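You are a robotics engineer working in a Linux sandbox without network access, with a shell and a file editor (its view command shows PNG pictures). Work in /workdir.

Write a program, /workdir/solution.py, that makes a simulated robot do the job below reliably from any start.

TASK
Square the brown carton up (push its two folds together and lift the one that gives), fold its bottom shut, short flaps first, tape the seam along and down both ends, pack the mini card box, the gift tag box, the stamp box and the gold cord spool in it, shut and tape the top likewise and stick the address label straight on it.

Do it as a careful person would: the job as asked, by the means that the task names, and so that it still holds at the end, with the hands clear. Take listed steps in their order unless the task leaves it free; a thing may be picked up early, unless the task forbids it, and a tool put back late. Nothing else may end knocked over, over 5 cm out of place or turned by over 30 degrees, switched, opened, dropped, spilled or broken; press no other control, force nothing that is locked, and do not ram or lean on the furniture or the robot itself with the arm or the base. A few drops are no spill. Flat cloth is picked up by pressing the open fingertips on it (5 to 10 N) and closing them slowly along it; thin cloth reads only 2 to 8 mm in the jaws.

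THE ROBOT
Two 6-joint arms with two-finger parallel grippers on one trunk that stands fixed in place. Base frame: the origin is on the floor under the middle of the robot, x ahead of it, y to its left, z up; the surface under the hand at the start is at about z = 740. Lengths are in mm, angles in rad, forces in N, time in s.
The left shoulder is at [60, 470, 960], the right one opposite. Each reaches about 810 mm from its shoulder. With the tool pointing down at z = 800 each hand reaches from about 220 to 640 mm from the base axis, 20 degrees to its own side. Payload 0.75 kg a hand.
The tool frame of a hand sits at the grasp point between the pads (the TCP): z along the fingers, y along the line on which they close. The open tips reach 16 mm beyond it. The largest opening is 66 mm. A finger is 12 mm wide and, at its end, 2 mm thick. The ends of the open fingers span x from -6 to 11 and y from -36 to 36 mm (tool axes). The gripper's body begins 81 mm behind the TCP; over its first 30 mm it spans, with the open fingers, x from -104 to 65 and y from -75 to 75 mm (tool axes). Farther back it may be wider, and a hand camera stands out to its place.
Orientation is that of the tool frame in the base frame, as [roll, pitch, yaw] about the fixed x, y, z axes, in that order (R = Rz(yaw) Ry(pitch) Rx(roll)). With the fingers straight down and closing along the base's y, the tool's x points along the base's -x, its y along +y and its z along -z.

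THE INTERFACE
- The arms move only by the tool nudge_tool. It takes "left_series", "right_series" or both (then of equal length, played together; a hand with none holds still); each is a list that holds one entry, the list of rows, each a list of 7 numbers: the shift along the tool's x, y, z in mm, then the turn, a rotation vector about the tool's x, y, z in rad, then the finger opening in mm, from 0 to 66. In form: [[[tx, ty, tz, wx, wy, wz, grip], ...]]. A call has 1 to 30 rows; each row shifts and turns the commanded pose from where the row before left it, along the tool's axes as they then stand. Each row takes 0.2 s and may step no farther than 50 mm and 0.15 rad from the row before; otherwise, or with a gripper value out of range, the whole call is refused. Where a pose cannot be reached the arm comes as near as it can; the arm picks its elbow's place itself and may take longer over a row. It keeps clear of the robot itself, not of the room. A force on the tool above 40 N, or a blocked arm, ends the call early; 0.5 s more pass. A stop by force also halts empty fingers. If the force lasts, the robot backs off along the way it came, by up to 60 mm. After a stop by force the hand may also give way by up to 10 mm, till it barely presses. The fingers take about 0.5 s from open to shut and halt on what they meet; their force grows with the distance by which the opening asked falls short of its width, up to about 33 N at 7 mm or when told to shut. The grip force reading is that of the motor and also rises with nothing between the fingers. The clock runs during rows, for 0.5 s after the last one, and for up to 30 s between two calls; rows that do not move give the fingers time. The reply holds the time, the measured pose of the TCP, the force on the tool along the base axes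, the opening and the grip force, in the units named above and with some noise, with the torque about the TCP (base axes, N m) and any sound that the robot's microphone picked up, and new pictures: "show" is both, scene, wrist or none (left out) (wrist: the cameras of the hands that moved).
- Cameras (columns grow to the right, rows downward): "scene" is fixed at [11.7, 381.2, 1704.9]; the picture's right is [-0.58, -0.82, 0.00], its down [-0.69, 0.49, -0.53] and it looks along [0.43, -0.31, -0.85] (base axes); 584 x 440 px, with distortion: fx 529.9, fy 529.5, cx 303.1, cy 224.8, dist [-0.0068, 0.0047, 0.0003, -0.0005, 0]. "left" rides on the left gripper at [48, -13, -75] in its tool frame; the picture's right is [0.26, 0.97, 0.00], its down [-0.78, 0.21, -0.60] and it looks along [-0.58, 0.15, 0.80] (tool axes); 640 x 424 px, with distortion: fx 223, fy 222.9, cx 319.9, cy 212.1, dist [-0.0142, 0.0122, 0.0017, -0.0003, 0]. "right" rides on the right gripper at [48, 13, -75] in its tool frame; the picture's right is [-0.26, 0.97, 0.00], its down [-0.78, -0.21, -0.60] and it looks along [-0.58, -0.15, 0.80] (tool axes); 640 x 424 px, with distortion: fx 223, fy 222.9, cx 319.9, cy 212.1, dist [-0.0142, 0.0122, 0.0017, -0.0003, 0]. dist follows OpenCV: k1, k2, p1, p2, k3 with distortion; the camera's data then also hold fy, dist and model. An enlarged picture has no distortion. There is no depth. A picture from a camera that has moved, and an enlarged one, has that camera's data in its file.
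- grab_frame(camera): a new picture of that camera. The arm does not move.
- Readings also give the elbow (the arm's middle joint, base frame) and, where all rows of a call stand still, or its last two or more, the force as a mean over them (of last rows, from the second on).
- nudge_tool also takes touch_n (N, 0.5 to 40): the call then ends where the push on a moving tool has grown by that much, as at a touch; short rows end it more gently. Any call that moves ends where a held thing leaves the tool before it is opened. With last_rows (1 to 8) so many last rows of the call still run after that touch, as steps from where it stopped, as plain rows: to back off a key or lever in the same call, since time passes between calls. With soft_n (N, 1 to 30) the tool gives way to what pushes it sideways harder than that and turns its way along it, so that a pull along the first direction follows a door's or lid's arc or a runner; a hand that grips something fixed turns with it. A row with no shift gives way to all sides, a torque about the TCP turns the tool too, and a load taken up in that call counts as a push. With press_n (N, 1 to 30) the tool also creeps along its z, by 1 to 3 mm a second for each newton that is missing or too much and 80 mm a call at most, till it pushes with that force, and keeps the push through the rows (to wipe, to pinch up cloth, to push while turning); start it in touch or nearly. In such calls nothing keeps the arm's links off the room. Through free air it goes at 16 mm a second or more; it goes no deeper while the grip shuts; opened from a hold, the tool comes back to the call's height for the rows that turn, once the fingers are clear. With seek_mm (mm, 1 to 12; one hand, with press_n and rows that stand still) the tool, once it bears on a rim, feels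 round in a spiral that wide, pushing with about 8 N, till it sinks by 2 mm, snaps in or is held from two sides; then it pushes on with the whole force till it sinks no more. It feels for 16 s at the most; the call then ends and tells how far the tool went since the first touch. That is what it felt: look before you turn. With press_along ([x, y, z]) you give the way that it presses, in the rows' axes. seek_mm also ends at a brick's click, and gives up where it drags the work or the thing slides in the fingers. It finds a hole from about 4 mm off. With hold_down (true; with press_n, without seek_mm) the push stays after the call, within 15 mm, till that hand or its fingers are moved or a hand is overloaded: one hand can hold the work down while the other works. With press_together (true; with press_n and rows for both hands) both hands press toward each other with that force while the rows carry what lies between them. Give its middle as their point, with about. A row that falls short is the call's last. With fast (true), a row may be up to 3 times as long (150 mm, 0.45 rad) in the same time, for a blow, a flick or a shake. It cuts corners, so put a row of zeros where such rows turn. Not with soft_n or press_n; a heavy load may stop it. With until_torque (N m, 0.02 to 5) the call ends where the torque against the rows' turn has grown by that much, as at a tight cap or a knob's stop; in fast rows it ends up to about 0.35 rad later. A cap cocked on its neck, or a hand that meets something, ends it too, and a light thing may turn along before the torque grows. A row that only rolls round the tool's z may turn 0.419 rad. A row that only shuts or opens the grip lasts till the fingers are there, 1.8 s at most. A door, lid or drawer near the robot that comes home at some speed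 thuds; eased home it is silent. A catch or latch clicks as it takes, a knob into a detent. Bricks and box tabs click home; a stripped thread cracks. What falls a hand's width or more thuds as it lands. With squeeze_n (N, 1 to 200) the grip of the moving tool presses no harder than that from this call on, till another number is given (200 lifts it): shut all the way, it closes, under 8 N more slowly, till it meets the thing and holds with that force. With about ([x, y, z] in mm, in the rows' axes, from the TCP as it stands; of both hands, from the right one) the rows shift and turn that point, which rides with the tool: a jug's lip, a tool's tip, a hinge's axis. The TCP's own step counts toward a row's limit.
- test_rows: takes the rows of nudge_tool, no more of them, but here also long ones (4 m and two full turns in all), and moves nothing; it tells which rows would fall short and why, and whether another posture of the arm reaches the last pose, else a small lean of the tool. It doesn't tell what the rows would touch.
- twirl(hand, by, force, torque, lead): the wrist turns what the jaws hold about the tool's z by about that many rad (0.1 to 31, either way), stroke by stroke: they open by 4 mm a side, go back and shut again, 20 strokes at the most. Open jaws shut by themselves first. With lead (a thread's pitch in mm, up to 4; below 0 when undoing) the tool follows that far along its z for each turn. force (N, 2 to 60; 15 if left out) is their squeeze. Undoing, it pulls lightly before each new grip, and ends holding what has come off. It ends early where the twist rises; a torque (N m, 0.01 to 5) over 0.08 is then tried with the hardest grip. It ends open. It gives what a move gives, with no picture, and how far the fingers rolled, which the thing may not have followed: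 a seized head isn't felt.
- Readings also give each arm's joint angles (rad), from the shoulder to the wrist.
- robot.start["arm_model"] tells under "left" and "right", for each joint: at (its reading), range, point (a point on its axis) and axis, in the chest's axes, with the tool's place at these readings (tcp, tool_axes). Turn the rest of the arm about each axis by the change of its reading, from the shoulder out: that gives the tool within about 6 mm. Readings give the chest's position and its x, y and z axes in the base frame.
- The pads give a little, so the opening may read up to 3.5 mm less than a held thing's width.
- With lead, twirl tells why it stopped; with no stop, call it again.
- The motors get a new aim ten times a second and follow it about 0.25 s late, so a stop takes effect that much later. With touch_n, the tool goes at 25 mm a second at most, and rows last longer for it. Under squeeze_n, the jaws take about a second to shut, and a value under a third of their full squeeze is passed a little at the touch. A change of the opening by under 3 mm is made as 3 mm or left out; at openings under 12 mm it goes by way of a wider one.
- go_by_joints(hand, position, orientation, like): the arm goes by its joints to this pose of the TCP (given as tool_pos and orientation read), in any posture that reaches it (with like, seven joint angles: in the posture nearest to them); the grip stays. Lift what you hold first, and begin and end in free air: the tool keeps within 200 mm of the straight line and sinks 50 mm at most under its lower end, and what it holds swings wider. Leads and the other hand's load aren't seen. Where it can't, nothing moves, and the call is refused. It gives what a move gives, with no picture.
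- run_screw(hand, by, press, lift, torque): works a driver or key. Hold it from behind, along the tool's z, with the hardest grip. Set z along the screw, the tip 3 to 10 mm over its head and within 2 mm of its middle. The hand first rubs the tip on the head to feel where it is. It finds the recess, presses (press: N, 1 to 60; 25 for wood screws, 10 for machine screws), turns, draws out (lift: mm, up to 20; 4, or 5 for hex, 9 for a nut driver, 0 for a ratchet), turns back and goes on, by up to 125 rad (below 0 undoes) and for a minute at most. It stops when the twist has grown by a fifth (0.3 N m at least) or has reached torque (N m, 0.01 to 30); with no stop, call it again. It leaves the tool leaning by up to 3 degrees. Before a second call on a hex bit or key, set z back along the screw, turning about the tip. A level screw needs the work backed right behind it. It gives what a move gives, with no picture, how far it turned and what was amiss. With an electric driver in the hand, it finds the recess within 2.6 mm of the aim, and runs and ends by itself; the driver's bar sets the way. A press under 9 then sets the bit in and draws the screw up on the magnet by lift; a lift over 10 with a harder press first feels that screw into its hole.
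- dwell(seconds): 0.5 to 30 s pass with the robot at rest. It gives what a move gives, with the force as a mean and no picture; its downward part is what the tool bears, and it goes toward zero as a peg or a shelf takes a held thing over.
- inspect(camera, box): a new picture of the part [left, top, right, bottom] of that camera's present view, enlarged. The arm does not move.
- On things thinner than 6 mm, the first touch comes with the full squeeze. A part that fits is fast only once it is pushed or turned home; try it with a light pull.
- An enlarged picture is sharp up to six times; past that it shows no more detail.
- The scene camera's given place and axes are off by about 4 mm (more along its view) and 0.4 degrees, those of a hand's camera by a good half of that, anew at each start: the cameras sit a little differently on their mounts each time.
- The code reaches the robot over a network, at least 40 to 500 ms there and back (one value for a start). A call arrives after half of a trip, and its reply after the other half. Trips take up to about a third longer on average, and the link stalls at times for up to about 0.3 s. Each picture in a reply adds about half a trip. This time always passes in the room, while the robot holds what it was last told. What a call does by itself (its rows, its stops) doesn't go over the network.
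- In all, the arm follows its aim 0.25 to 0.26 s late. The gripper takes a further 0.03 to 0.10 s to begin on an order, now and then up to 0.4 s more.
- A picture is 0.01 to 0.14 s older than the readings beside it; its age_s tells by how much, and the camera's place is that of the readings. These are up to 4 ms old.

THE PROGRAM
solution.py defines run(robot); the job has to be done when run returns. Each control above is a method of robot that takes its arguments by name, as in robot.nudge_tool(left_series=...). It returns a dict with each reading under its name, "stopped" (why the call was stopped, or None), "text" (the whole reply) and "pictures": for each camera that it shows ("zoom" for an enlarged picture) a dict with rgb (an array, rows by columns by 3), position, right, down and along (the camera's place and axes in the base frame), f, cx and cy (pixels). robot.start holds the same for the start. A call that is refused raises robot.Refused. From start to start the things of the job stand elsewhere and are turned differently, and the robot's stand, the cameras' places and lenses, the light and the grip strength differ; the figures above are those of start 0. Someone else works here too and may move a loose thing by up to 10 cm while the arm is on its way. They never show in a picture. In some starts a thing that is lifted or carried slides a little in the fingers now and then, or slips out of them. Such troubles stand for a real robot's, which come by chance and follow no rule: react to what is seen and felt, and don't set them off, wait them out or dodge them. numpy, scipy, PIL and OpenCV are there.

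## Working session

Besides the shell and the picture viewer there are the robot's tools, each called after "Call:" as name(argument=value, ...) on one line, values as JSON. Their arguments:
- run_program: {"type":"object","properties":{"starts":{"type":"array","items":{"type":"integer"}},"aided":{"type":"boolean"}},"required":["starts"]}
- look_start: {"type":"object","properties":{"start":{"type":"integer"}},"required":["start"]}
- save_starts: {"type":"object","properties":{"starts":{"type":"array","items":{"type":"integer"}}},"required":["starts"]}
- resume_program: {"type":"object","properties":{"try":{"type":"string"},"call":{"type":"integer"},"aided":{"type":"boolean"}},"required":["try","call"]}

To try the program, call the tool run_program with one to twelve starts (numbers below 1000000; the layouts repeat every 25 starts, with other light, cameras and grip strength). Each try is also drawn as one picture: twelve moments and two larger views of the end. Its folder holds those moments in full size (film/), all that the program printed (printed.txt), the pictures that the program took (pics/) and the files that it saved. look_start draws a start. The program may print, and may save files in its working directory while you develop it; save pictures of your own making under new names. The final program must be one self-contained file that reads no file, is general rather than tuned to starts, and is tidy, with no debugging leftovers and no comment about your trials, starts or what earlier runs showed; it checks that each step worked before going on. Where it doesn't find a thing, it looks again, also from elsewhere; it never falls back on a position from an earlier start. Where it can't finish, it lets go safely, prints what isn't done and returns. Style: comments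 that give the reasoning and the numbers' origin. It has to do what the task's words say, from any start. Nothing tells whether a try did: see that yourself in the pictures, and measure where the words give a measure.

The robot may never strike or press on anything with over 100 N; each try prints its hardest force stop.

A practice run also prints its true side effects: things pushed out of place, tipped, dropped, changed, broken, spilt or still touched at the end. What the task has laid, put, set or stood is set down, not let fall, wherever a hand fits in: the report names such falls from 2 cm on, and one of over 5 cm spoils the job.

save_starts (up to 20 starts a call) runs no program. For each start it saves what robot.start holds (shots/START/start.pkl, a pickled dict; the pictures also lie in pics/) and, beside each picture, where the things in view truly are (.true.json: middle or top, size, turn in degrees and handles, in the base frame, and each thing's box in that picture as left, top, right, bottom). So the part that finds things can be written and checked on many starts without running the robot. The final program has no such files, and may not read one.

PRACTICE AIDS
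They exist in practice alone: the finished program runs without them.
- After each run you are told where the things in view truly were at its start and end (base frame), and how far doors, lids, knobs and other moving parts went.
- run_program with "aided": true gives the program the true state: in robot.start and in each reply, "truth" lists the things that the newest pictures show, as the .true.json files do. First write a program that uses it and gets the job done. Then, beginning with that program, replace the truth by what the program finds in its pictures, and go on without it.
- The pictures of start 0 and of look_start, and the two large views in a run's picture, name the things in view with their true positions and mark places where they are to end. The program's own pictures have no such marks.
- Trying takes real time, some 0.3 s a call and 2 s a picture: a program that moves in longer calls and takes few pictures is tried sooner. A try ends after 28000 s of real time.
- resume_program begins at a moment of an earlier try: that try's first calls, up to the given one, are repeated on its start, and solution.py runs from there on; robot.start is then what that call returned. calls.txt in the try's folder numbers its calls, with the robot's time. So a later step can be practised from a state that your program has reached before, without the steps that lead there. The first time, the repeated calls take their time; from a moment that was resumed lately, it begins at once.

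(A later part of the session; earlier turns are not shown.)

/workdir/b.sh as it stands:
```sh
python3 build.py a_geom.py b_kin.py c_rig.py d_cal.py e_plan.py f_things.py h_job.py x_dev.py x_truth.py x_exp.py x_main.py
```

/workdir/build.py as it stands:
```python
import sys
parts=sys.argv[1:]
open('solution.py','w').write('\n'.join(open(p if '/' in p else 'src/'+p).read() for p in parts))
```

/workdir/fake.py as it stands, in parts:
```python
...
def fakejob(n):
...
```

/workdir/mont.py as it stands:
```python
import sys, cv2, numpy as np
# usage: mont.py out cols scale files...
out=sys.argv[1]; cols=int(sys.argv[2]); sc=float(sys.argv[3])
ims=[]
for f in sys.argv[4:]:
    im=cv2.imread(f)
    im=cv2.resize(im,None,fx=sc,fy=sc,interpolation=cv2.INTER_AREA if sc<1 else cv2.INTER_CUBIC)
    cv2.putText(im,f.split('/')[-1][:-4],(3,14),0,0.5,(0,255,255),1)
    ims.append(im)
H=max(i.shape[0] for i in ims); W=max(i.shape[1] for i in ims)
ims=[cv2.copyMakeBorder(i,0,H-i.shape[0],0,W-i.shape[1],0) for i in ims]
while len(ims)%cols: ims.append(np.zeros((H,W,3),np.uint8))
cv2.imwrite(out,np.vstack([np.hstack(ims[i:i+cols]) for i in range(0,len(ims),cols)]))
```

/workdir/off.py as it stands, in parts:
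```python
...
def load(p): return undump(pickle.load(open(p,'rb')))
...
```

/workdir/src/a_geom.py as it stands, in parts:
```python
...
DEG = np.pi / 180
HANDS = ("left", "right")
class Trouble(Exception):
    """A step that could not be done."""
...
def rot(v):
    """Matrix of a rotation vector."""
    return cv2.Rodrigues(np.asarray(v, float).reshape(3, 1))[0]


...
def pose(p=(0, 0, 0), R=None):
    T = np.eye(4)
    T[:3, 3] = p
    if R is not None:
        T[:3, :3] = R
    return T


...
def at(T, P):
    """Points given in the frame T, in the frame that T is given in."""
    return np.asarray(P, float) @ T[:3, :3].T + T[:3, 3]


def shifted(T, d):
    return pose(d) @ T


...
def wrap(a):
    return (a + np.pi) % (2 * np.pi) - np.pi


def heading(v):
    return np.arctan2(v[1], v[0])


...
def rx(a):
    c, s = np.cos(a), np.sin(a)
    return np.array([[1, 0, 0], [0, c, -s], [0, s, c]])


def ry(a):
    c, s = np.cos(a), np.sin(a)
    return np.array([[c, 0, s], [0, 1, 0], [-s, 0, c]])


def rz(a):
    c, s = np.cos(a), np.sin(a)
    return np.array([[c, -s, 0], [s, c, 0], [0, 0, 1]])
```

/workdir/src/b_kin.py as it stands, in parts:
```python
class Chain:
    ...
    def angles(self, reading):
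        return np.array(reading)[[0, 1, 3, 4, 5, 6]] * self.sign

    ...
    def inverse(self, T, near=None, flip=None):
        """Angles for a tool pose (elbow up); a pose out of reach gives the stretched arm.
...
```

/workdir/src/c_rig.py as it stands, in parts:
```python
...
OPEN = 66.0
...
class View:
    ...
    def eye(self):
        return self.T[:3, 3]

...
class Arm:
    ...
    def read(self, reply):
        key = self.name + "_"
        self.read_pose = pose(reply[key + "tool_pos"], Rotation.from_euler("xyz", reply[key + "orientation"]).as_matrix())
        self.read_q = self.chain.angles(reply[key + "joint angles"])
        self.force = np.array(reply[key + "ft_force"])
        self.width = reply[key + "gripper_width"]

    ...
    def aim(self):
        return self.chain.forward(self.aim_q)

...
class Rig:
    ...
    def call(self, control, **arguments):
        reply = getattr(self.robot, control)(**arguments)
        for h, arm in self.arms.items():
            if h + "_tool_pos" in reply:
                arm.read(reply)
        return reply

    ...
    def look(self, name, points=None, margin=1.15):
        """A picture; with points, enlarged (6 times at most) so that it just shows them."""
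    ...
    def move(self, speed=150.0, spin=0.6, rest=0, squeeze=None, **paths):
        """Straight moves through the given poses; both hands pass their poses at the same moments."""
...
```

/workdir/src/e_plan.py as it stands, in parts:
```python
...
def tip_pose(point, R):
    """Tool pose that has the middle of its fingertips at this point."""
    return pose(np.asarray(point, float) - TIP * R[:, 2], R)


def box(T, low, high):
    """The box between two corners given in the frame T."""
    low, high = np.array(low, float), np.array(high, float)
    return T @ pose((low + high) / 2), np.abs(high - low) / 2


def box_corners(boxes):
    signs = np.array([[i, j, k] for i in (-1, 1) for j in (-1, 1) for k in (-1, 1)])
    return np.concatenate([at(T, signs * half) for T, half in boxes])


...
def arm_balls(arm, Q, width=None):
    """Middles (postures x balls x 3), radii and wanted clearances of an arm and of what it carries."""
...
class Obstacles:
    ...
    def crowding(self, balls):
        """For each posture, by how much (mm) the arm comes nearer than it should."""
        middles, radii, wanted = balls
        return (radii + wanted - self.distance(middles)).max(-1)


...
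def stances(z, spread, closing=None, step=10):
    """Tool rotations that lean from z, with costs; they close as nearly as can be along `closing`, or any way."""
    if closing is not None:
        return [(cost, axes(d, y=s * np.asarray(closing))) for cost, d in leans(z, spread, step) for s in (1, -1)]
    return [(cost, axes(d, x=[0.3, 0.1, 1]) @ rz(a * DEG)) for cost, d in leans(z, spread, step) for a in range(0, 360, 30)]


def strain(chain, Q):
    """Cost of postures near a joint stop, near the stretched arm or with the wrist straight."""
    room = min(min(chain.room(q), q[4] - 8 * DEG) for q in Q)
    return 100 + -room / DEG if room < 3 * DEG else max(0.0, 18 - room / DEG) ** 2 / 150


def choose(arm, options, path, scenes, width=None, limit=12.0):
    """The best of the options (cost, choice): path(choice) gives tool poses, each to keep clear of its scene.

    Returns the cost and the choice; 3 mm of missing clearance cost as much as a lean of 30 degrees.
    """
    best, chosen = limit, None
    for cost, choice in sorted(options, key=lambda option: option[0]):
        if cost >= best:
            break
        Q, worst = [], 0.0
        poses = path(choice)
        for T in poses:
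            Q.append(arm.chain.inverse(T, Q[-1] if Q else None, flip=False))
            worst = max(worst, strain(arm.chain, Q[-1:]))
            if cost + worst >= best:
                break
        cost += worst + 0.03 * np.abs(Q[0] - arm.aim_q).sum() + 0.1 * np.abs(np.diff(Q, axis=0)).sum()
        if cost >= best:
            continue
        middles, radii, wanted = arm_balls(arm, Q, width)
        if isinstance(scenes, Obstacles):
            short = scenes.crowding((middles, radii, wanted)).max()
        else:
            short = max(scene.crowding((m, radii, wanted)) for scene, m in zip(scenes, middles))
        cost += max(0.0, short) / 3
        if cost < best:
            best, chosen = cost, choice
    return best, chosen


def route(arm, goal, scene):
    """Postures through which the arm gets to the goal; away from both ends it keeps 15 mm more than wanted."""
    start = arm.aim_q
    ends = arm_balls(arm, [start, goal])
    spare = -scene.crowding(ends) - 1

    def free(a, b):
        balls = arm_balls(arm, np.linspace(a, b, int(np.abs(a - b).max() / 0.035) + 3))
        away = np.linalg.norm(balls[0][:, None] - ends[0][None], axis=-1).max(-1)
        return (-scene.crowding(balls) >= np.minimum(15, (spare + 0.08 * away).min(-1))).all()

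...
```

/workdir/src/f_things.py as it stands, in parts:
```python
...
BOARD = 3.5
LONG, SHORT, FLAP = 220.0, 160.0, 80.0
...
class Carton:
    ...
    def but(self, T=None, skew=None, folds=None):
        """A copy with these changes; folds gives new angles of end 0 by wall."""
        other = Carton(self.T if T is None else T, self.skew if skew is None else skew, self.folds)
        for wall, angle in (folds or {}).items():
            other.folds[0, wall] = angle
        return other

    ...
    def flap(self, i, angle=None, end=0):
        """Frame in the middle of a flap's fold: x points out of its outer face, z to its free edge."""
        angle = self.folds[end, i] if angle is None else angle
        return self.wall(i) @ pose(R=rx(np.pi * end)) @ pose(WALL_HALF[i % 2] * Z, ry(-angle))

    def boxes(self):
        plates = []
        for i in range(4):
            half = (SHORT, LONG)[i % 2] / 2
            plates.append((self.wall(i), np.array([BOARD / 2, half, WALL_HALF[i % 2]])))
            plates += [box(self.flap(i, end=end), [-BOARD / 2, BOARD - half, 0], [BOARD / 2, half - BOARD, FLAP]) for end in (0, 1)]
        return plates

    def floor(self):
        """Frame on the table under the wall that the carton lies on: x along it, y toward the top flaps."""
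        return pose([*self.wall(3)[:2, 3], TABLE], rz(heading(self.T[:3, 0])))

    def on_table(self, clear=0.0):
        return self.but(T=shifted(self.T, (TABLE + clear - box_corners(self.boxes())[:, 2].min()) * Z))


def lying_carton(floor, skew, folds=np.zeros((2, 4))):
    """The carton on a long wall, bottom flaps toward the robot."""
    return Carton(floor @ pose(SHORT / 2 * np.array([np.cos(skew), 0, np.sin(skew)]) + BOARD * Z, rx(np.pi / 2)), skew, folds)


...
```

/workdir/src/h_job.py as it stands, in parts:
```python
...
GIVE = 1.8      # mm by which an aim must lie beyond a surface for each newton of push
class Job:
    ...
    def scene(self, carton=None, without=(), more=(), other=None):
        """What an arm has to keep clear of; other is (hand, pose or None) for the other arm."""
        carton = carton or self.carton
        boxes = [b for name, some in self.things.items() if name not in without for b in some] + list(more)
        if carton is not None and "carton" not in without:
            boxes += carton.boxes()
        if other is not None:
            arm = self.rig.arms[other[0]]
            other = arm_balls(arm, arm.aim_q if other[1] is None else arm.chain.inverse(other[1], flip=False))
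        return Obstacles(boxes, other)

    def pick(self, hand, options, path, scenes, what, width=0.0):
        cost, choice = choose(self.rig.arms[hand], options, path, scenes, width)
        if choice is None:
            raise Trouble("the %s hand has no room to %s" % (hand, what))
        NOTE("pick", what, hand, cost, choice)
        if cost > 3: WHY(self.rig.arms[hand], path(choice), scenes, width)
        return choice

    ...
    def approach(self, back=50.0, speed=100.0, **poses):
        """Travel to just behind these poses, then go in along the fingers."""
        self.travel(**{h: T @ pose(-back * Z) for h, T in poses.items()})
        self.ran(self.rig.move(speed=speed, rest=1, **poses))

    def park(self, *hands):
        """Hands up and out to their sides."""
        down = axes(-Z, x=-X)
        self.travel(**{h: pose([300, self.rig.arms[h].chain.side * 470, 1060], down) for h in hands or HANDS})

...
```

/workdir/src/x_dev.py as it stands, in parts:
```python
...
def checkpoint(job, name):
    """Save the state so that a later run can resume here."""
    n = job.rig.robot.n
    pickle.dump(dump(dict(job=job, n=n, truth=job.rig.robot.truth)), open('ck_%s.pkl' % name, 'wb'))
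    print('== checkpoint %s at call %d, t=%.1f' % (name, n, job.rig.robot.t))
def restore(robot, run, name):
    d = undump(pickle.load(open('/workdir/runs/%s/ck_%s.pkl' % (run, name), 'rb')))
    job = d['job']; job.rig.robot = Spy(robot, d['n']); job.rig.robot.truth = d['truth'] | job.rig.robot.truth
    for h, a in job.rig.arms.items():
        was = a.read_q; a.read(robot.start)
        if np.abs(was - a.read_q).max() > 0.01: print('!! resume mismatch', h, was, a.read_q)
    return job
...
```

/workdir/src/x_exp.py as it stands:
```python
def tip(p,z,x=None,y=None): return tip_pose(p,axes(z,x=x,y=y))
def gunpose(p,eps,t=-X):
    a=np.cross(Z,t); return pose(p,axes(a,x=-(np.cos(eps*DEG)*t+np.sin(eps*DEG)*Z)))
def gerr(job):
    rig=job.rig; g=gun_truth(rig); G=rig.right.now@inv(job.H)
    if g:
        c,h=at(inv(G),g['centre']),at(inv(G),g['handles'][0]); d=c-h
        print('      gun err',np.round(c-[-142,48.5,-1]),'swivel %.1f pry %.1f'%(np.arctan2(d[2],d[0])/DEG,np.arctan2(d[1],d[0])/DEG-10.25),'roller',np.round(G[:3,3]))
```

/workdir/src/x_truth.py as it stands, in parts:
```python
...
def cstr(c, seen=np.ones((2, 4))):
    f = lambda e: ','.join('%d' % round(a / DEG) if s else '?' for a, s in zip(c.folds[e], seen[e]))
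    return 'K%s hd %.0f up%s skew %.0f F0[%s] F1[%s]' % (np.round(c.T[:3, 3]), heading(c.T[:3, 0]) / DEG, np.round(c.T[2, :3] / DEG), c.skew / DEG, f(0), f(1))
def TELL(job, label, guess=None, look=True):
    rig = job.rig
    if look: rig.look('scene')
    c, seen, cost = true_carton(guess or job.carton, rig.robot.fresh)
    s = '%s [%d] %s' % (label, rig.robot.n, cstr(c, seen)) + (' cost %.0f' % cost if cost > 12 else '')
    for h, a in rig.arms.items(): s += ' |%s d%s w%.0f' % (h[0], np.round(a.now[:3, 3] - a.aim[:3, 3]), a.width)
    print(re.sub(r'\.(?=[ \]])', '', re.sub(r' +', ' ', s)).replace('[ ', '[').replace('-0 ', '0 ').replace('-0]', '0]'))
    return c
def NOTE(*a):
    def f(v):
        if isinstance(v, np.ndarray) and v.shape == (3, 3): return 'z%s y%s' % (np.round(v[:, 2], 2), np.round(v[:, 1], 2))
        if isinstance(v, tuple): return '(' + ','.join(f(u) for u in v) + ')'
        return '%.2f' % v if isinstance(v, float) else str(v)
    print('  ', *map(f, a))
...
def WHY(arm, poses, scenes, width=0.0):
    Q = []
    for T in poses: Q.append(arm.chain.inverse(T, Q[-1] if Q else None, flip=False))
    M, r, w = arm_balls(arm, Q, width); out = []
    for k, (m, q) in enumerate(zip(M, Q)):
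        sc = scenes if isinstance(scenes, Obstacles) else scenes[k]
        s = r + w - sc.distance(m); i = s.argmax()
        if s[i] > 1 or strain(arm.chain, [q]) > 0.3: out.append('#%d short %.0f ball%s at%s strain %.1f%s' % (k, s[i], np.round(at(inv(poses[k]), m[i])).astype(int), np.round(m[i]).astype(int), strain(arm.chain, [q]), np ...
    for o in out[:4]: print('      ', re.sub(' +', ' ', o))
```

```bash
cd /workdir
cat >> src/h_job.py <<'E'

    # -- Turning the carton -------------------------------------------------

    def facing(self, pair, *cartons):
        """Which of the two walls of a pair each hand works on: the one that looks toward its shoulder."""
        toward = sum(c.wall(pair)[:3, 0] @ Y for c in cartons or [self.carton])
        return {"left": pair + 2 * (toward < 0), "right": pair + 2 * (toward >= 0)}

    def carry(self, pair, roll, place, bearing):
        """The carton's poses on its way to a place and bearing, rolled about the line through a pair of walls."""
        T = self.carton.T
        spin = wrap(bearing - heading((T[:3, :3] @ rot(roll * np.eye(3)[pair]))[:, 0]))
        share = np.r_[0, np.linspace(0, 1, 3 + int(max(abs(roll), abs(spin)) / (16 * DEG))), 1]
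        poses = [pose(T[:3, 3] + s * (np.r_[place, 0] - T[:3, 3]), rz(s * spin) @ T[:3, :3] @ rot(s * roll * np.eye(3)[pair])) for s in share]
        return share, [self.carton.but(T=K).on_table(14 * (0 < k < len(share) - 1)) for k, K in enumerate(poses)]

    def turn(self, pair, roll, place, bearing):
        """Press two walls between the hands and turn the carton. One hand is open: its two tips set the roll."""
        rig = self.rig
        share, cartons = self.carry(pair, roll, place, bearing)
        walls = self.facing(pair, *cartons)
        scenes = [self.scene(c) for c in cartons]

        def holding(hand, choice, depth=0.0):
            first, last = np.array(choice[:2]), np.array(choice[2:])
            poses = []
            for s, carton in zip(share, cartons):
                twist, lean = (first + s * (last - first)) * DEG
                R = rx(twist) @ ry(lean - np.pi / 2)
                poses.append(carton.wall(walls[hand]) @ tip_pose([BOARD / 2 + 3 * abs(np.sin(lean)) - depth, 0, 0], R))
            return poses

        def options(slip):
            leaning = range(-48, 49, 12)
            return [((a * a + b * b) / 4000 + abs(s) / 300, (twist, a, twist + s, b))
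                    for twist in range(0, 360, 20) for a in leaning for b in leaning for s in slip]

        plans = {}
        for h in HANDS:
            for width, slip in ((OPEN, [0]), (0.0, [0, -45, 45, -90, 90])):
                plans[h, width] = choose(rig.arms[h], options(slip), lambda c: holding(h, c), scenes, width)
                NOTE("turn", h, width, plans[h, width])
        widths = min(({"left": w, "right": OPEN - w} for w in (OPEN, 0.0)), key=lambda ws: sum(plans[k][0] for k in ws.items()))
        choices = {h: plans[h, widths[h]][1] for h in HANDS}
        if None in choices.values():
            raise Trouble("the hands have no room to turn the carton")
        for h in HANDS:
            rig.arms[h].grip = widths[h]
            if plans[h, widths[h]][0] > 3: WHY(rig.arms[h], holding(h, choices[h]), scenes, widths[h])
        self.approach(back=40, **{h: holding(h, choices[h], -10)[0] for h in HANDS})
        paths = {h: holding(h, choices[h], 7 * GIVE) for h in HANDS}
        rig.move(speed=30, rest=1, **{h: p[0] for h, p in paths.items()})
        TELL(self, "squeezed")
        half = len(share) // 2
        rig.move(speed=100, spin=0.5, **{h: p[1:half] for h, p in paths.items()})
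        TELL(self, "half", cartons[half - 1])
        rig.move(speed=100, spin=0.5, **{h: p[half:-1] for h, p in paths.items()})
        TELL(self, "over", cartons[-2])
        rig.move(speed=40, rest=1, **{h: shifted(p[-1], -2 * Z) for h, p in paths.items()})
        self.carton = cartons[-1]
        TELL(self, "down")
        away = {h: holding(h, choices[h], -10)[-1] for h in HANDS}
        rig.move(speed=60, **{h: [T, T @ pose(-40 * Z)] for h, T in away.items()})
        self.carton = TELL(self, "turned")

    # -- Flaps --------------------------------------------------------------

    def plan_fold(self, pair, angles):
        """Tool poses for both hands that push a pair of flaps through these angles (degrees)."""
        carton, walls, paths = self.carton, self.facing(pair), {}
        fence = box(carton.wall(pair) @ pose(-(LONG, SHORT)[pair] / 2 * X), [-3, -300, -100], [0, 300, 400])
        scenes = [self.scene(carton.but(folds={pair: a * DEG, pair + 2: a * DEG}), more=[fence]) for a in angles]
        for h, wall in walls.items():
            W = carton.wall(wall)[:3, :3]

            def pushing(choice):
                R, rise, reach, aside = choice
                return [tip_pose(at(carton.flap(wall, a * DEG), [BOARD / 2 + 2, aside, reach]),
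                                 rot(W[:, 1] * -rise * DEG * max(0, a) / angles[-1]) @ R) for a in angles]

            options = [(cost + rise / 100 + (62 - reach) / 40 + abs(aside) / 40, (R, rise, reach, aside))
                       for cost, R in stances(W @ [-0.75, 0, -1], 30, step=15) for rise in (0, 20) for reach in (62, 45) for aside in (0, -25, 25)]
            paths[h] = pushing(self.pick(h, options, pushing, scenes, "fold a flap"))
        return paths
E
python3 - <<'E'
p='/workdir/src/e_plan.py'; s=open(p).read()
a=s.index("def choose("); b=s.index("def route(")
s=s[:a]+'''def choose(arm, options, path, scenes, width=None, limit=12.0):
    """The best of the options (cost, choice): path(choice) gives tool poses, each to keep clear of its scene.

    Returns the cost and the choice; 3 mm of missing clearance cost as much as a lean of 30 degrees.
    """
    best, chosen, known = limit, None, {}

    def rate(k, T):
        key = (k, T.round(3).tobytes())      # many options share their first or their last pose
        if key not in known:
            q = arm.chain.inverse(T, flip=False)
            cost = strain(arm.chain, q)
            if cost < best:
                scene = scenes if isinstance(scenes, Obstacles) else scenes[k]
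                cost += max(0.0, scene.crowding(arm_balls(arm, q, width))[0]) / 3
            known[key] = cost, q
        return known[key]

    for cost, choice in sorted(options, key=lambda option: option[0]):
        if cost >= best:
            break
        poses, worst, Q = path(choice), 0.0, {}
        for k in [0, len(poses) - 1] + list(range(1, len(poses) - 1)):
            extra, Q[k] = rate(k, poses[k])
            worst = max(worst, extra)
            if cost + worst >= best:
                break
        else:
            steps = np.abs(np.diff([Q[k] for k in sorted(Q)], axis=0))
            cost += worst + 0.03 * np.abs(Q[0] - arm.aim_q).sum() + 0.1 * steps.sum() + 100 * (steps > 1.2).any()
            if cost < best:
                best, chosen = cost, choice
    return best, chosen


'''+s[b:]
s=s.replace('''def strain(chain, Q):
    """Cost of postures near a joint stop, near the stretched arm or with the wrist straight."""
    room = min(min(chain.room(q), q[4] - 8 * DEG) for q in Q)
    return 100 + -room / DEG if room < 3 * DEG else max(0.0, 18 - room / DEG) ** 2 / 150''','''def strain(chain, q):
    """Cost of a posture near a joint stop, near the stretched arm or with the wrist straight."""
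    room = min(chain.room(q), q[4] - 8 * DEG) / DEG
    return 100.0 if room < 4 else max(0.0, 18 - room) ** 2 / 150''')
open(p,'w').write(s)
p='/workdir/src/x_truth.py'; s=open(p).read()
s=s.replace("strain(arm.chain, [q])","strain(arm.chain, q)").replace("Q[-1] if Q else None, flip=False","flip=False")
open(p,'w').write(s)
E
cat > t2.py <<'E'
exec(open('/workdir/fake.py').read())
for n in map(int,sys.argv[1:]):
    job=fakejob(n)
    if job is None: continue
    t=_time.time(); print(n)
    try:
        job.park(); C=job.carton.floor(); job.carton=lying_carton(C,90*DEG)
        y=C[1,3]-70
        R=job.carton.T[:3,:3]
        job.turn(0,-90*DEG,[450,y],-90*DEG); print(cstr(job.carton),'t %.1f'%(_time.time()-t))
        for top in (100,115,130): job.plan_fold(0,np.linspace(-8,top,8))
    except Trouble as e: print('  TROUBLE',e)
    print('   t %.1f rows %d'%(_time.time()-t,job.rig.rows))
E
python3 t2.py 10
```

```text
10
   turn left 66.00 (0.59,(280,24,280,0))
   turn left 0.00 (0.59,(280,24,280,0))
   turn right 66.00 (0.51,(100,12,100,0))
   turn right 0.00 (0.51,(100,12,100,0))
K[450. -30. 870.] hd -90 up[ 0.  0. 57.] skew 90 F0[0,0,0,0] F1[0,0,0,0] t 3.1
   pick fold a flap left 0.57 (z[-0.  -0.6 -0.8] y[-0.5   0.69 -0.52],0,62,0)
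   pick fold a flap right 0.45 (z[-0.   0.6 -0.8] y[0.4  0.73 0.55],0,62,0)
   pick fold a flap left 0.62 (z[-0.  -0.6 -0.8] y[ 0.   0.8 -0.6],0,45,0)
   pick fold a flap right 0.82 (z[ 0.1   0.77 -0.63] y[0.8  0.32 0.52],20,62,0)
   pick fold a flap left 1.10 (z[-0.  -0.6 -0.8] y[-0.87  0.4  -0.3 ],20,62,0)
   pick fold a flap right 1.08 (z[-0.   0.6 -0.8] y[0.81 0.47 0.35],20,62,0)
   t 4.7 rows 112
```

```bash
cd /workdir; cat > src/x_main.py <<'E'
def run(robot):
    job=restore(robot,'027_start10','open'); rig=job.rig
    L=rig.left.now
    rig.move(left=[shifted(L,[-3,0,3]),shifted(L,[-60,0,60])],right=rig.right.aim@pose(-40*Z),speed=60)
    job.carton=TELL(job,'free')
    job.turn(0,-90*DEG,[450,-20],-90*DEG)
    checkpoint(job,'up')
    A=[-10,15,30,50,70,90,105,120]
    P=job.plan_fold(0,A)
    rig.left.grip=rig.right.grip=0
    job.approach(**{h:p[0] for h,p in P.items()})
    for k in range(1,len(A)):
        rig.move(speed=50,rest=2,**{h:p[k] for h,p in P.items()}); TELL(job,'a%d'%A[k])
    rig.call('dwell',seconds=4); TELL(job,'held')
    rig.move(speed=80,rest=2,**{h:p[-1]@pose(-90*Z) for h,p in P.items()}); job.carton=TELL(job,'off')
    rig.look('scene',box_corners(job.carton.boxes()))
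    checkpoint(job,'short')
E
sh b.sh
```

```text
(no output)
```

Call:
resume_program(try="027_start10", call=75, aided=true)

```text
start 10: the program crashed; ended at 182 s after 2 calls; force stops 0; side effects: none; picture: runs/028_start10/film.png
truly, at the start (base frame, mm): brown carton middle [498.0, 40.0, 742.0], turned -90.0 degrees; mini card box middle [588.0, 295.0, 761.0], turned -88.0 degrees; brown carton inside top [453.0, 40.0, 823.0], turned -90.0 degrees; gift tag box middle [498.0, 290.0, 758.0], turned -93.0 degrees; stamp box middle [410.0, 338.0, 759.0], turned -86.0 degrees; gold cord spool middle [410.0, 243.0, 761.0], turned 90.0 degrees; address label middle [447.0, -495.0, 815.0], turned -90.0 degrees; goods tray middle [498.0, 295.0, 745.0], turned -90.0 degrees; brown carton back bottom flap middle [407.0, -120.0, 751.0], turned to 0.0 degrees (shut 90.0, open 0.0); brown carton right bottom flap middle [411.0, -150.0, 745.0], turned to -0.0 degrees (shut 90.0, open 0.0); brown carton front bottom flap middle [407.0, 40.0, 742.0], turned to 0.0 degrees (shut 90.0, open 0.0); brown carton left bottom flap middle [411.0, 70.0, 748.0], turned to 0.0 degrees (shut 90.0, open 0.0); brown carton back wall middle [498.0, -120.0, 751.0], turned to 178.0 degrees (shut 90.0, open 0.0); brown carton right wall middle [498.0, -150.0, 745.0], turned to 2.0 degrees (shut 90.0, open 0.0); brown carton left wall middle [498.0, 70.0, 748.0], turned to 2.0 degrees (shut 90.0, open 0.0); brown carton back top flap middle [589.0, -120.0, 751.0], turned to 0.0 degrees (shut 90.0, open 0.0)
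truly, at the end (base frame, mm): brown carton middle [505.0, 49.0, 742.0], turned -87.0 degrees; mini card box middle [588.0, 295.0, 761.0], turned -88.0 degrees; brown carton inside top [461.0, 47.0, 824.0], turned -87.0 degrees; gift tag box middle [498.0, 290.0, 758.0], turned -93.0 degrees; stamp box middle [410.0, 338.0, 759.0], turned -86.0 degrees; address label middle [447.0, -495.0, 815.0], turned -90.0 degrees; brown carton right bottom flap middle [423.0, -63.0, 823.0], turned to 0.0 degrees (shut 90.0, open 0.0); brown carton front bottom flap middle [414.0, 45.0, 742.0], turned to -0.0 degrees (shut 90.0, open 0.0); brown carton right wall middle [511.0, -58.0, 824.0], turned to 93.0 degrees (shut 90.0, open 0.0); brown carton back bottom flap middle [413.0, 53.0, 905.0], turned to 0.0 degrees (shut 90.0, open 0.0); brown carton right top flap middle [598.0, -53.0, 823.0], turned to 0.0 degrees (shut 90.0, open 0.0); brown carton left bottom flap middle [412.0, 162.0, 823.0], turned to -1.2 degrees (shut 90.0, open 0.0); brown carton back wall middle [505.0, 58.0, 905.0], turned to 87.0 degrees (shut 90.0, open 0.0); brown carton back top flap middle [596.0, 63.0, 905.0], turned to 0.0 degrees (shut 90.0, open 0.0); brown carton left wall middle [499.0, 165.0, 823.0], turned to 93.0 degrees (shut 90.0, open 0.0); red tape gun middle [523.0, -345.0, 769.0], turned 0.0 degrees
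truly, parts that move: brown carton back bottom flap turns from 90 (shut) to 0 (open) degrees: 0 at the start, 0 to 0 on the way, 0 at the end; brown carton right bottom flap turns from 90 (shut) to 0 (open) degrees: -0 at the start, -0 to -0 on the way, 0 at the end; brown carton front bottom flap turns from 90 (shut) to 0 (open) degrees: 0 at the start, 0 to 0 on the way, -0 at the end; brown carton left bottom flap turns from 90 (shut) to 0 (open) degrees: 0 at the start, -1.3 to 0 on the way, -1.2 at the end; brown carton back wall turns from 90 (shut) to 0 (open) degrees: 178 at the start, 45 to 178 on the way, 87 at the end; brown carton right wall turns from 90 (shut) to 0 (open) degrees: 2 at the start, 2 to 135 on the way, 93 at the end; brown carton left wall turns from 90 (shut) to 0 (open) degrees: 2 at the start, 2 to 135 on the way, 93 at the end; brown carton back top flap turns from 90 (shut) to 0 (open) degrees: 0 at the start, 0 to 0 on the way, 0 at the end
free [77] K[505 54 823] hd -87 up[0 57 0] skew 93 F0[0,0,-1,0] F1[0,0,?,?] |l d[-1 0 0] w0 |r d[0 1 2] w66
   turn left 66.00 (0.62,(280,24,280,0))
   turn left 0.00 (0.62,(280,24,280,0))
   turn right 66.00 (0.39,(320,-12,320,0))
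   turn right 0.00 (0.39,(320,-12,320,0))
Traceback (most recent call last):
  File "solution.py", line 1197, in run
    job.turn(0,-90*DEG,[450,-20],-90*DEG)
    ~~~~~~~~^^^^^^^^^^^^^^^^^^^^^^^^^^^^^
  File "solution.py", line 1018, in turn
    self.approach(back=40, **{h: holding(h, choices[h], -10)[0] for h in HANDS})
    ~~~~~~~~~~~~~^^^^^^^^^^^^^^^^^^^^^^^^^^^^^^^^^^^^^^^^^^^^^^^^^^^^^^^^^^^^^^^
  File "solution.py", line 907, in approach
    self.travel(**{h: T @ pose(-back * Z) for h, T in poses.items()})
    ~~~~~~~~~~~^^^^^^^^^^^^^^^^^^^^^^^^^^^^^^^^^^^^^^^^^^^^^^^^^^^^^^
  File "solution.py", line 892, in travel
    joints = rig.rows_of(**{h: route(rig.arms[h], q, self.scene()) for h, q in goals.items()})
                               ~~~~~^^^^^^^^^^^^^^^^^^^^^^^^^^^^^^
  File "solution.py", line 767, in route
    outs += [q] * out
            ~~~~^~~~~
TypeError: can't multiply sequence by non-int of type 'numpy.bool'
```

```bash
cd /workdir; sed -i 's/        return (-scene.crowding(balls) >= np.minimum(15, (spare + 0.08 \* away).min(-1))).all()/        return all(-scene.crowding(balls) >= np.minimum(15, (spare + 0.08 * away).min(-1)))/' src/e_plan.py
cat > dry.py <<'E'
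# dry run of x_main without physics
exec(open('/workdir/fake.py').read())
class _R: n=0; t=0; truth={}; fresh={}
def restore(robot,run,name):
    d=load('/workdir/runs/%s/ck_%s.pkl'%(run,name)); job=d['job']; job.rig.__class__=FakeRig; job.rig.robot=_R(); job.rig.robot.truth=d['truth']; return job
def checkpoint(job,name): print('ck',name,'rows',getattr(job.rig,'rows',0))
def keep(*a): pass
def gerr(job): pass
exec(open('/workdir/src/x_main.py').read())
t=_time.time(); run(None); print('cpu %.1f'%(_time.time()-t))
E
sed -i 's/^python3 build.py \(.*\)$/python3 build.py \1/' b.sh; sh b.sh; python3 dry.py
```

```text
   turn left 66.00 (0.62,(280,24,280,0))
   turn left 0.00 (0.62,(280,24,280,0))
   turn right 66.00 (0.39,(320,-12,320,0))
   turn right 0.00 (0.39,(320,-12,320,0))
ck up rows 123
   pick fold a flap left 1.43 (z[ 0.17 -0.75 -0.64] y[-0.51  0.49 -0.71],20,62,0)
   pick fold a flap right 1.21 (z[-0.03  0.6  -0.8 ] y[0.79 0.51 0.35],20,62,0)
ck short rows 221
cpu 5.5
```

Call:
resume_program(try="027_start10", call=75, aided=true)

```text
start 10: the program crashed; ended at 208 s after 15 calls; force stops 0; side effects: none; picture: runs/029_start10/film.png
truly, at the start (base frame, mm): brown carton middle [498.0, 40.0, 742.0], turned -90.0 degrees; mini card box middle [588.0, 295.0, 761.0], turned -88.0 degrees; brown carton inside top [453.0, 40.0, 823.0], turned -90.0 degrees; gift tag box middle [498.0, 290.0, 758.0], turned -93.0 degrees; stamp box middle [410.0, 338.0, 759.0], turned -86.0 degrees; gold cord spool middle [410.0, 243.0, 761.0], turned 90.0 degrees; address label middle [447.0, -495.0, 815.0], turned -90.0 degrees; goods tray middle [498.0, 295.0, 745.0], turned -90.0 degrees; brown carton back bottom flap middle [407.0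, -120.0, 751.0], turned to 0.0 degrees (shut 90.0, open 0.0); brown carton right bottom flap middle [411.0, -150.0, 745.0], turned to -0.0 degrees (shut 90.0, open 0.0); brown carton front bottom flap middle [407.0, 40.0, 742.0], turned to 0.0 degrees (shut 90.0, open 0.0); brown carton left bottom flap middle [411.0, 70.0, 748.0], turned to 0.0 degrees (shut 90.0, open 0.0); brown carton back wall middle [498.0, -120.0, 751.0], turned to 178.0 degrees (shut 90.0, open 0.0); brown carton right wall middle [498.0, -150.0, 745.0], turned to 2.0 degrees (shut 90.0, open 0.0); brown carton left wall middle [498.0, 70.0, 748.0], turned to 2.0 degrees (shut 90.0, open 0.0); brown carton back top flap middle [589.0, -120.0, 751.0], turned to 0.0 degrees (shut 90.0, open 0.0)
truly, at the end (base frame, mm): brown carton middle [441.0, -7.0, 742.0], turned -84.0 degrees; mini card box middle [588.0, 295.0, 761.0], turned -88.0 degrees; gift tag box middle [498.0, 290.0, 758.0], turned -93.0 degrees; stamp box middle [410.0, 338.0, 759.0], turned -86.0 degrees; gold cord spool middle [410.0, 243.0, 761.0], turned 90.0 degrees; address label middle [447.0, -495.0, 815.0], turned -90.0 degrees; brown carton right wall middle [455.0, -130.0, 823.0], turned to 81.8 degrees (shut 90.0, open 0.0); brown carton left top flap middle [517.0, 102.0, 823.0], turned to 0.0 degrees (shut 90.0, open 0.0); brown carton right bottom flap middle [368.0, -139.0, 822.0], turned to -0.0 degrees (shut 90.0, open 0.0); brown carton right top flap middle [542.0, -120.0, 822.0], turned to -0.0 degrees (shut 90.0, open 0.0); brown carton left bottom flap middle [343.0, 84.0, 823.0], turned to -1.2 degrees (shut 90.0, open 0.0); brown carton back wall middle [444.0, -30.0, 904.0], turned to 98.2 degrees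 (shut 90.0, open 0.0); brown carton back bottom flap middle [353.0, -40.0, 904.0], turned to 0.0 degrees (shut 90.0, open 0.0); goods tray middle [498.0, 295.0, 745.0], turned -90.0 degrees; brown carton back top flap middle [535.0, -20.0, 904.0], turned to 0.0 degrees (shut 90.0, open 0.0); red tape gun middle [523.0, -345.0, 769.0], turned 0.0 degrees
truly, parts that move: brown carton back bottom flap turns from 90 (shut) to 0 (open) degrees: 0 at the start, 0 to 0 on the way, 0 at the end; brown carton right bottom flap turns from 90 (shut) to 0 (open) degrees: -0 at the start, -0 to -0 on the way, -0 at the end; brown carton front bottom flap turns from 90 (shut) to 0 (open) degrees: 0 at the start, 0 to 0.1 on the way, 0.1 at the end; brown carton left bottom flap turns from 90 (shut) to 0 (open) degrees: 0 at the start, -1.2 to 0 on the way, -1.2 at the end; brown carton back wall turns from 90 (shut) to 0 (open) degrees: 178 at the start, 87 to 178 on the way, 98.2 at the end; brown carton right wall turns from 90 (shut) to 0 (open) degrees: 2 at the start, 2 to 93 on the way, 81.8 at the end; brown carton left wall turns from 90 (shut) to 0 (open) degrees: 2 at the start, 2 to 93 on the way, 81.8 at the end; brown carton back top flap turns from 90 (shut) to 0 (open) degrees: 0 at the start, 0 to 0 on the way, 0 at the end
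free [77] K[505 54 823] hd -87 up[0 57 0] skew 93 F0[0,0,-1,0] F1[0,0,?,?] |l d[-1 0 0] w0 |r d[0 1 2] w66
   turn left 66.00 (0.62,(280,24,280,0))
   turn left 0.00 (0.62,(280,24,280,0))
   turn right 66.00 (0.39,(320,-12,320,0))
   turn right 0.00 (0.39,(320,-12,320,0))
squeezed [82] K[514 54 824] hd -86 up[0 57 0] skew 92 F0[0,0,-1,?] F1[0,0,?,?] |l d[6 14 1] w66 |r d[11 -12 4] w0
half [84] K[488 28 874] hd -89 up[13 56 3] skew 71 F0[0,0,-1,0] F1[0,0,?,0] |l d[7 12 -2] w66 |r d[5 -5 1] w0
over [86] K[449 -17 854] hd -81 up[17 -55 0] skew 115 F0[0,0,?,0] F1[0,?,-1,0] |l d[8 9 3] w66 |r d[6 -6 2] w0
down [88] K[451 -21 847] hd -81 up[13 -56 0] skew 113 F0[0,0,?,0] F1[0,?,-1,0] |l d[8 7 10] w65 |r d[9 -12 5] w0
turned [90] K[443 -19 823] hd -84 up[0 -57 0] skew 98 F0[0,?,0,0] F1[0,?,-1,0] |l d[-1 -1 2] w66 |r d[0 1 3] w0
== checkpoint up at call 90, t=207.6
   pick fold a flap left 6.32 (z[-0.29 -0.95 -0.14] y[ 0.29  0.05 -0.96],0,45,25)
       #0 short 2 ball[ 8 62 -86] at[560 213 802] strain 0.8[-17 63 60 -83 86 48]
       #1 short 3 ball[ 8 62 -86] at[563 193 799] strain 1.1[-18 65 56 -84 85 46]
       #2 short -1 ball[ 8 62 -86] at[560 182 798] strain 1.2[-20 66 55 -84 84 46]
       #3 short -5 ball[ 5 -3 7] at[510 76 846] strain 1.2[-21 65 56 -85 82 46]
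Traceback (most recent call last):
  File "solution.py", line 1200, in run
    P=job.plan_fold(0,A)
  File "solution.py", line 1051, in plan_fold
    paths[h] = pushing(self.pick(h, options, pushing, scenes, "fold a flap"))
                       ~~~~~~~~~^^^^^^^^^^^^^^^^^^^^^^^^^^^^^^^^^^^^^^^^^^^^
  File "solution.py", line 882, in pick
    raise Trouble("the %s hand has no room to %s" % (hand, what))
<run_path>.Trouble: the right hand has no room to fold a flap
```

```bash
cd /workdir; ls runs/029_start10/pics runs/029_start10/film; python3 mont.py v/a.png 2 1.4 runs/029_start10/pics/08[2468]_scene.png
```

```text
runs/029_start10/film:
00_179s.png
01_180s.png
02_182s.png
03_182s.png
04_193s.png
05_198s.png
06_201s.png
07_204s.png
08_206s.png
09_206s.png
10_208s.png
11_208s.png

runs/029_start10/pics:
099_scene.json
099_scene.png
101_scene.json
101_scene.png
107_scene.json
107_scene.png
109_scene.json
109_scene.png
111_scene.json
111_scene.png
113_scene.json
113_scene.png
115_scene.json
115_scene.png[ WARN:0@0.008] global loadsave.cpp:275 findDecoder imread_('runs/029_start10/pics/08[2468]_scene.png'): can't open/read file: check file path/integrity
Traceback (most recent call last):
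  File "/workdir/mont.py", line 7, in <module>
    im=cv2.resize(im,None,fx=sc,fy=sc,interpolation=cv2.INTER_AREA if sc<1 else cv2.INTER_CUBIC)
cv2.error: OpenCV(4.12.0) /io/opencv/modules/imgproc/src/resize.cpp:4208: error: (-215:Assertion failed) !ssize.empty() in function 'resize'
```

View /workdir/v/a.png

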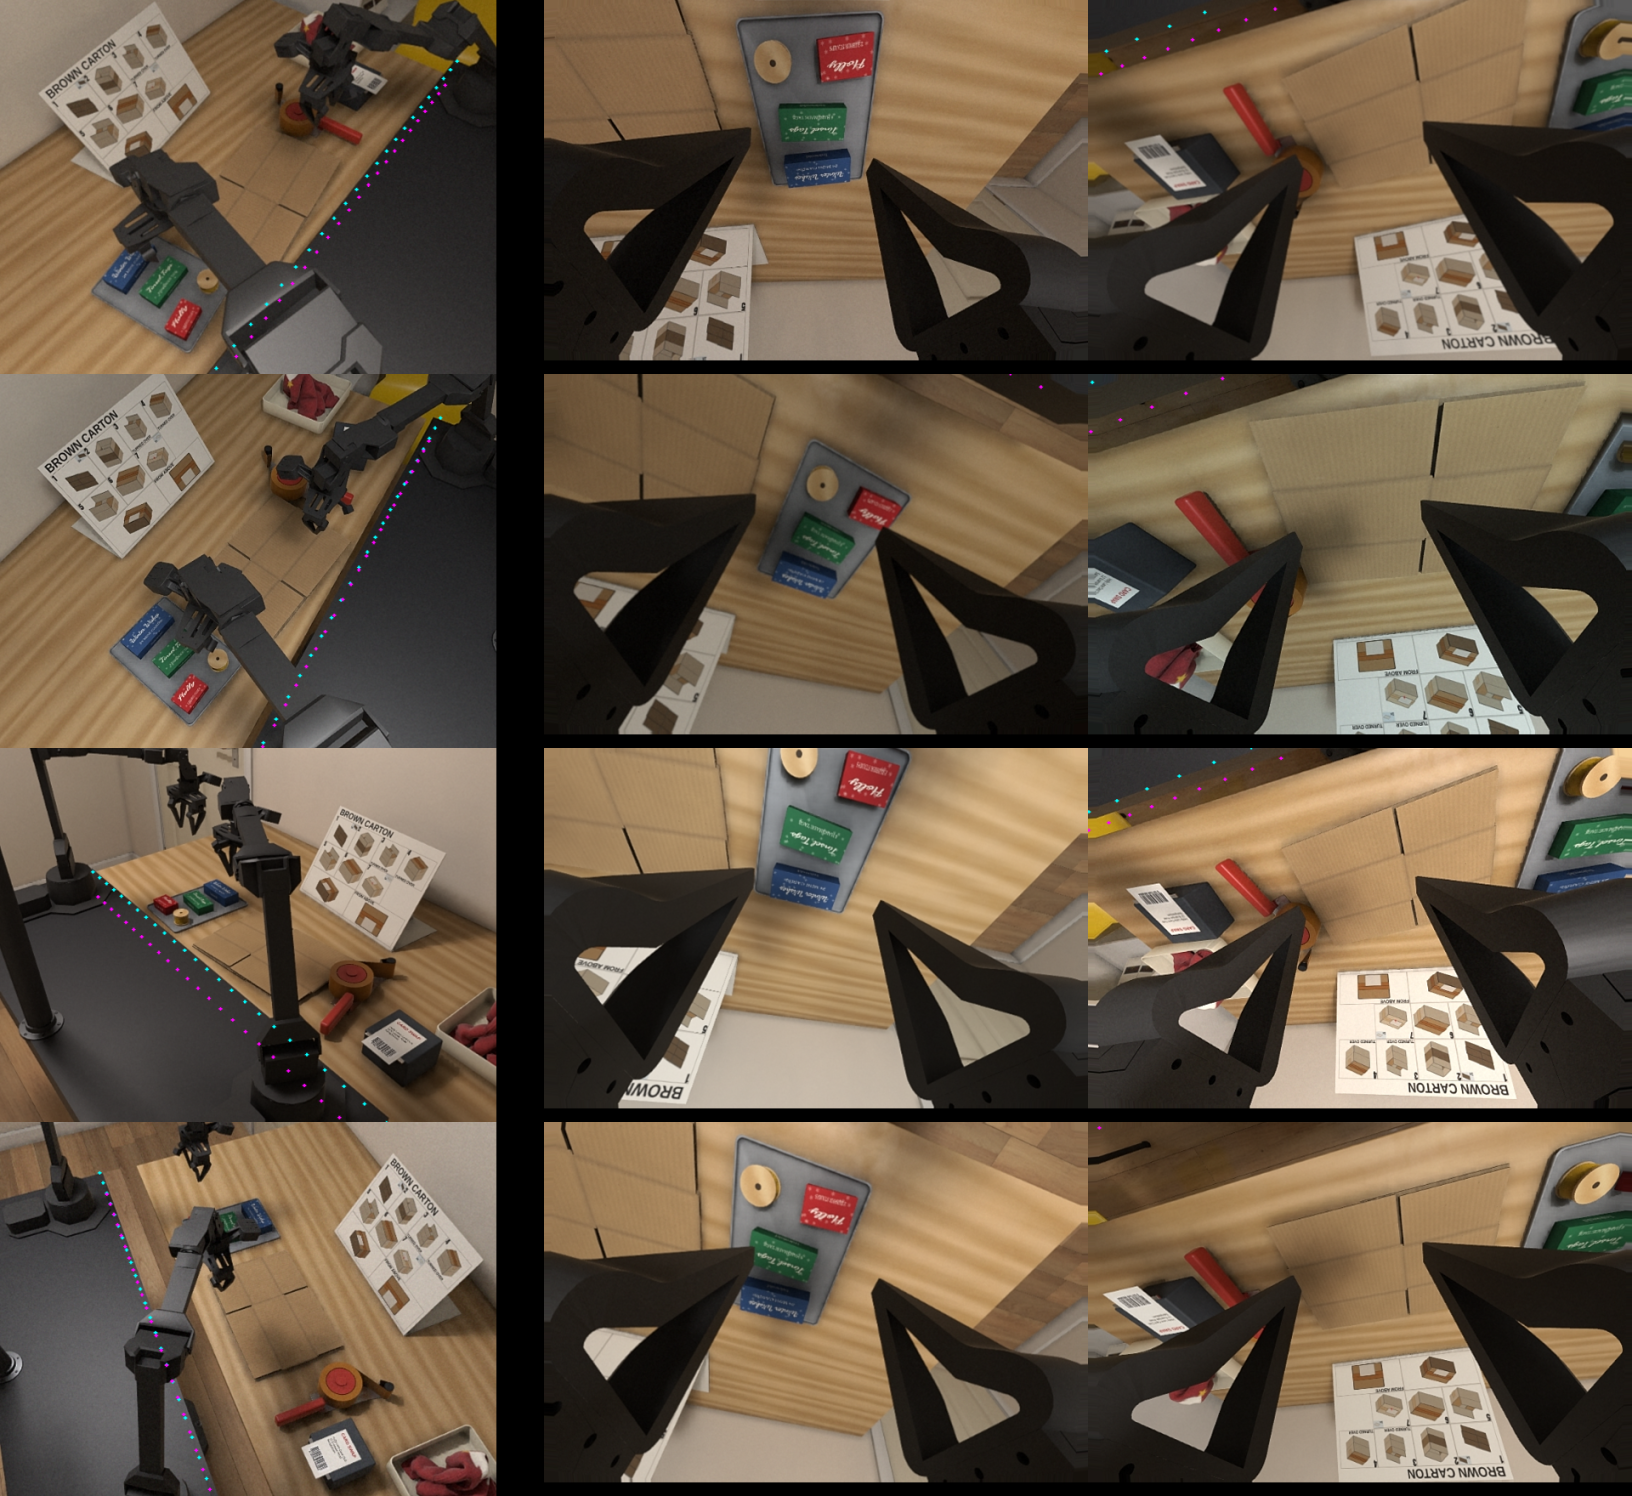

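```bash
cd /workdir; python3 mont.py v/a.png 2 1.1 runs/029_start10/pics/1{07,09,11,13}_scene.png
```

```text
(no output)
```

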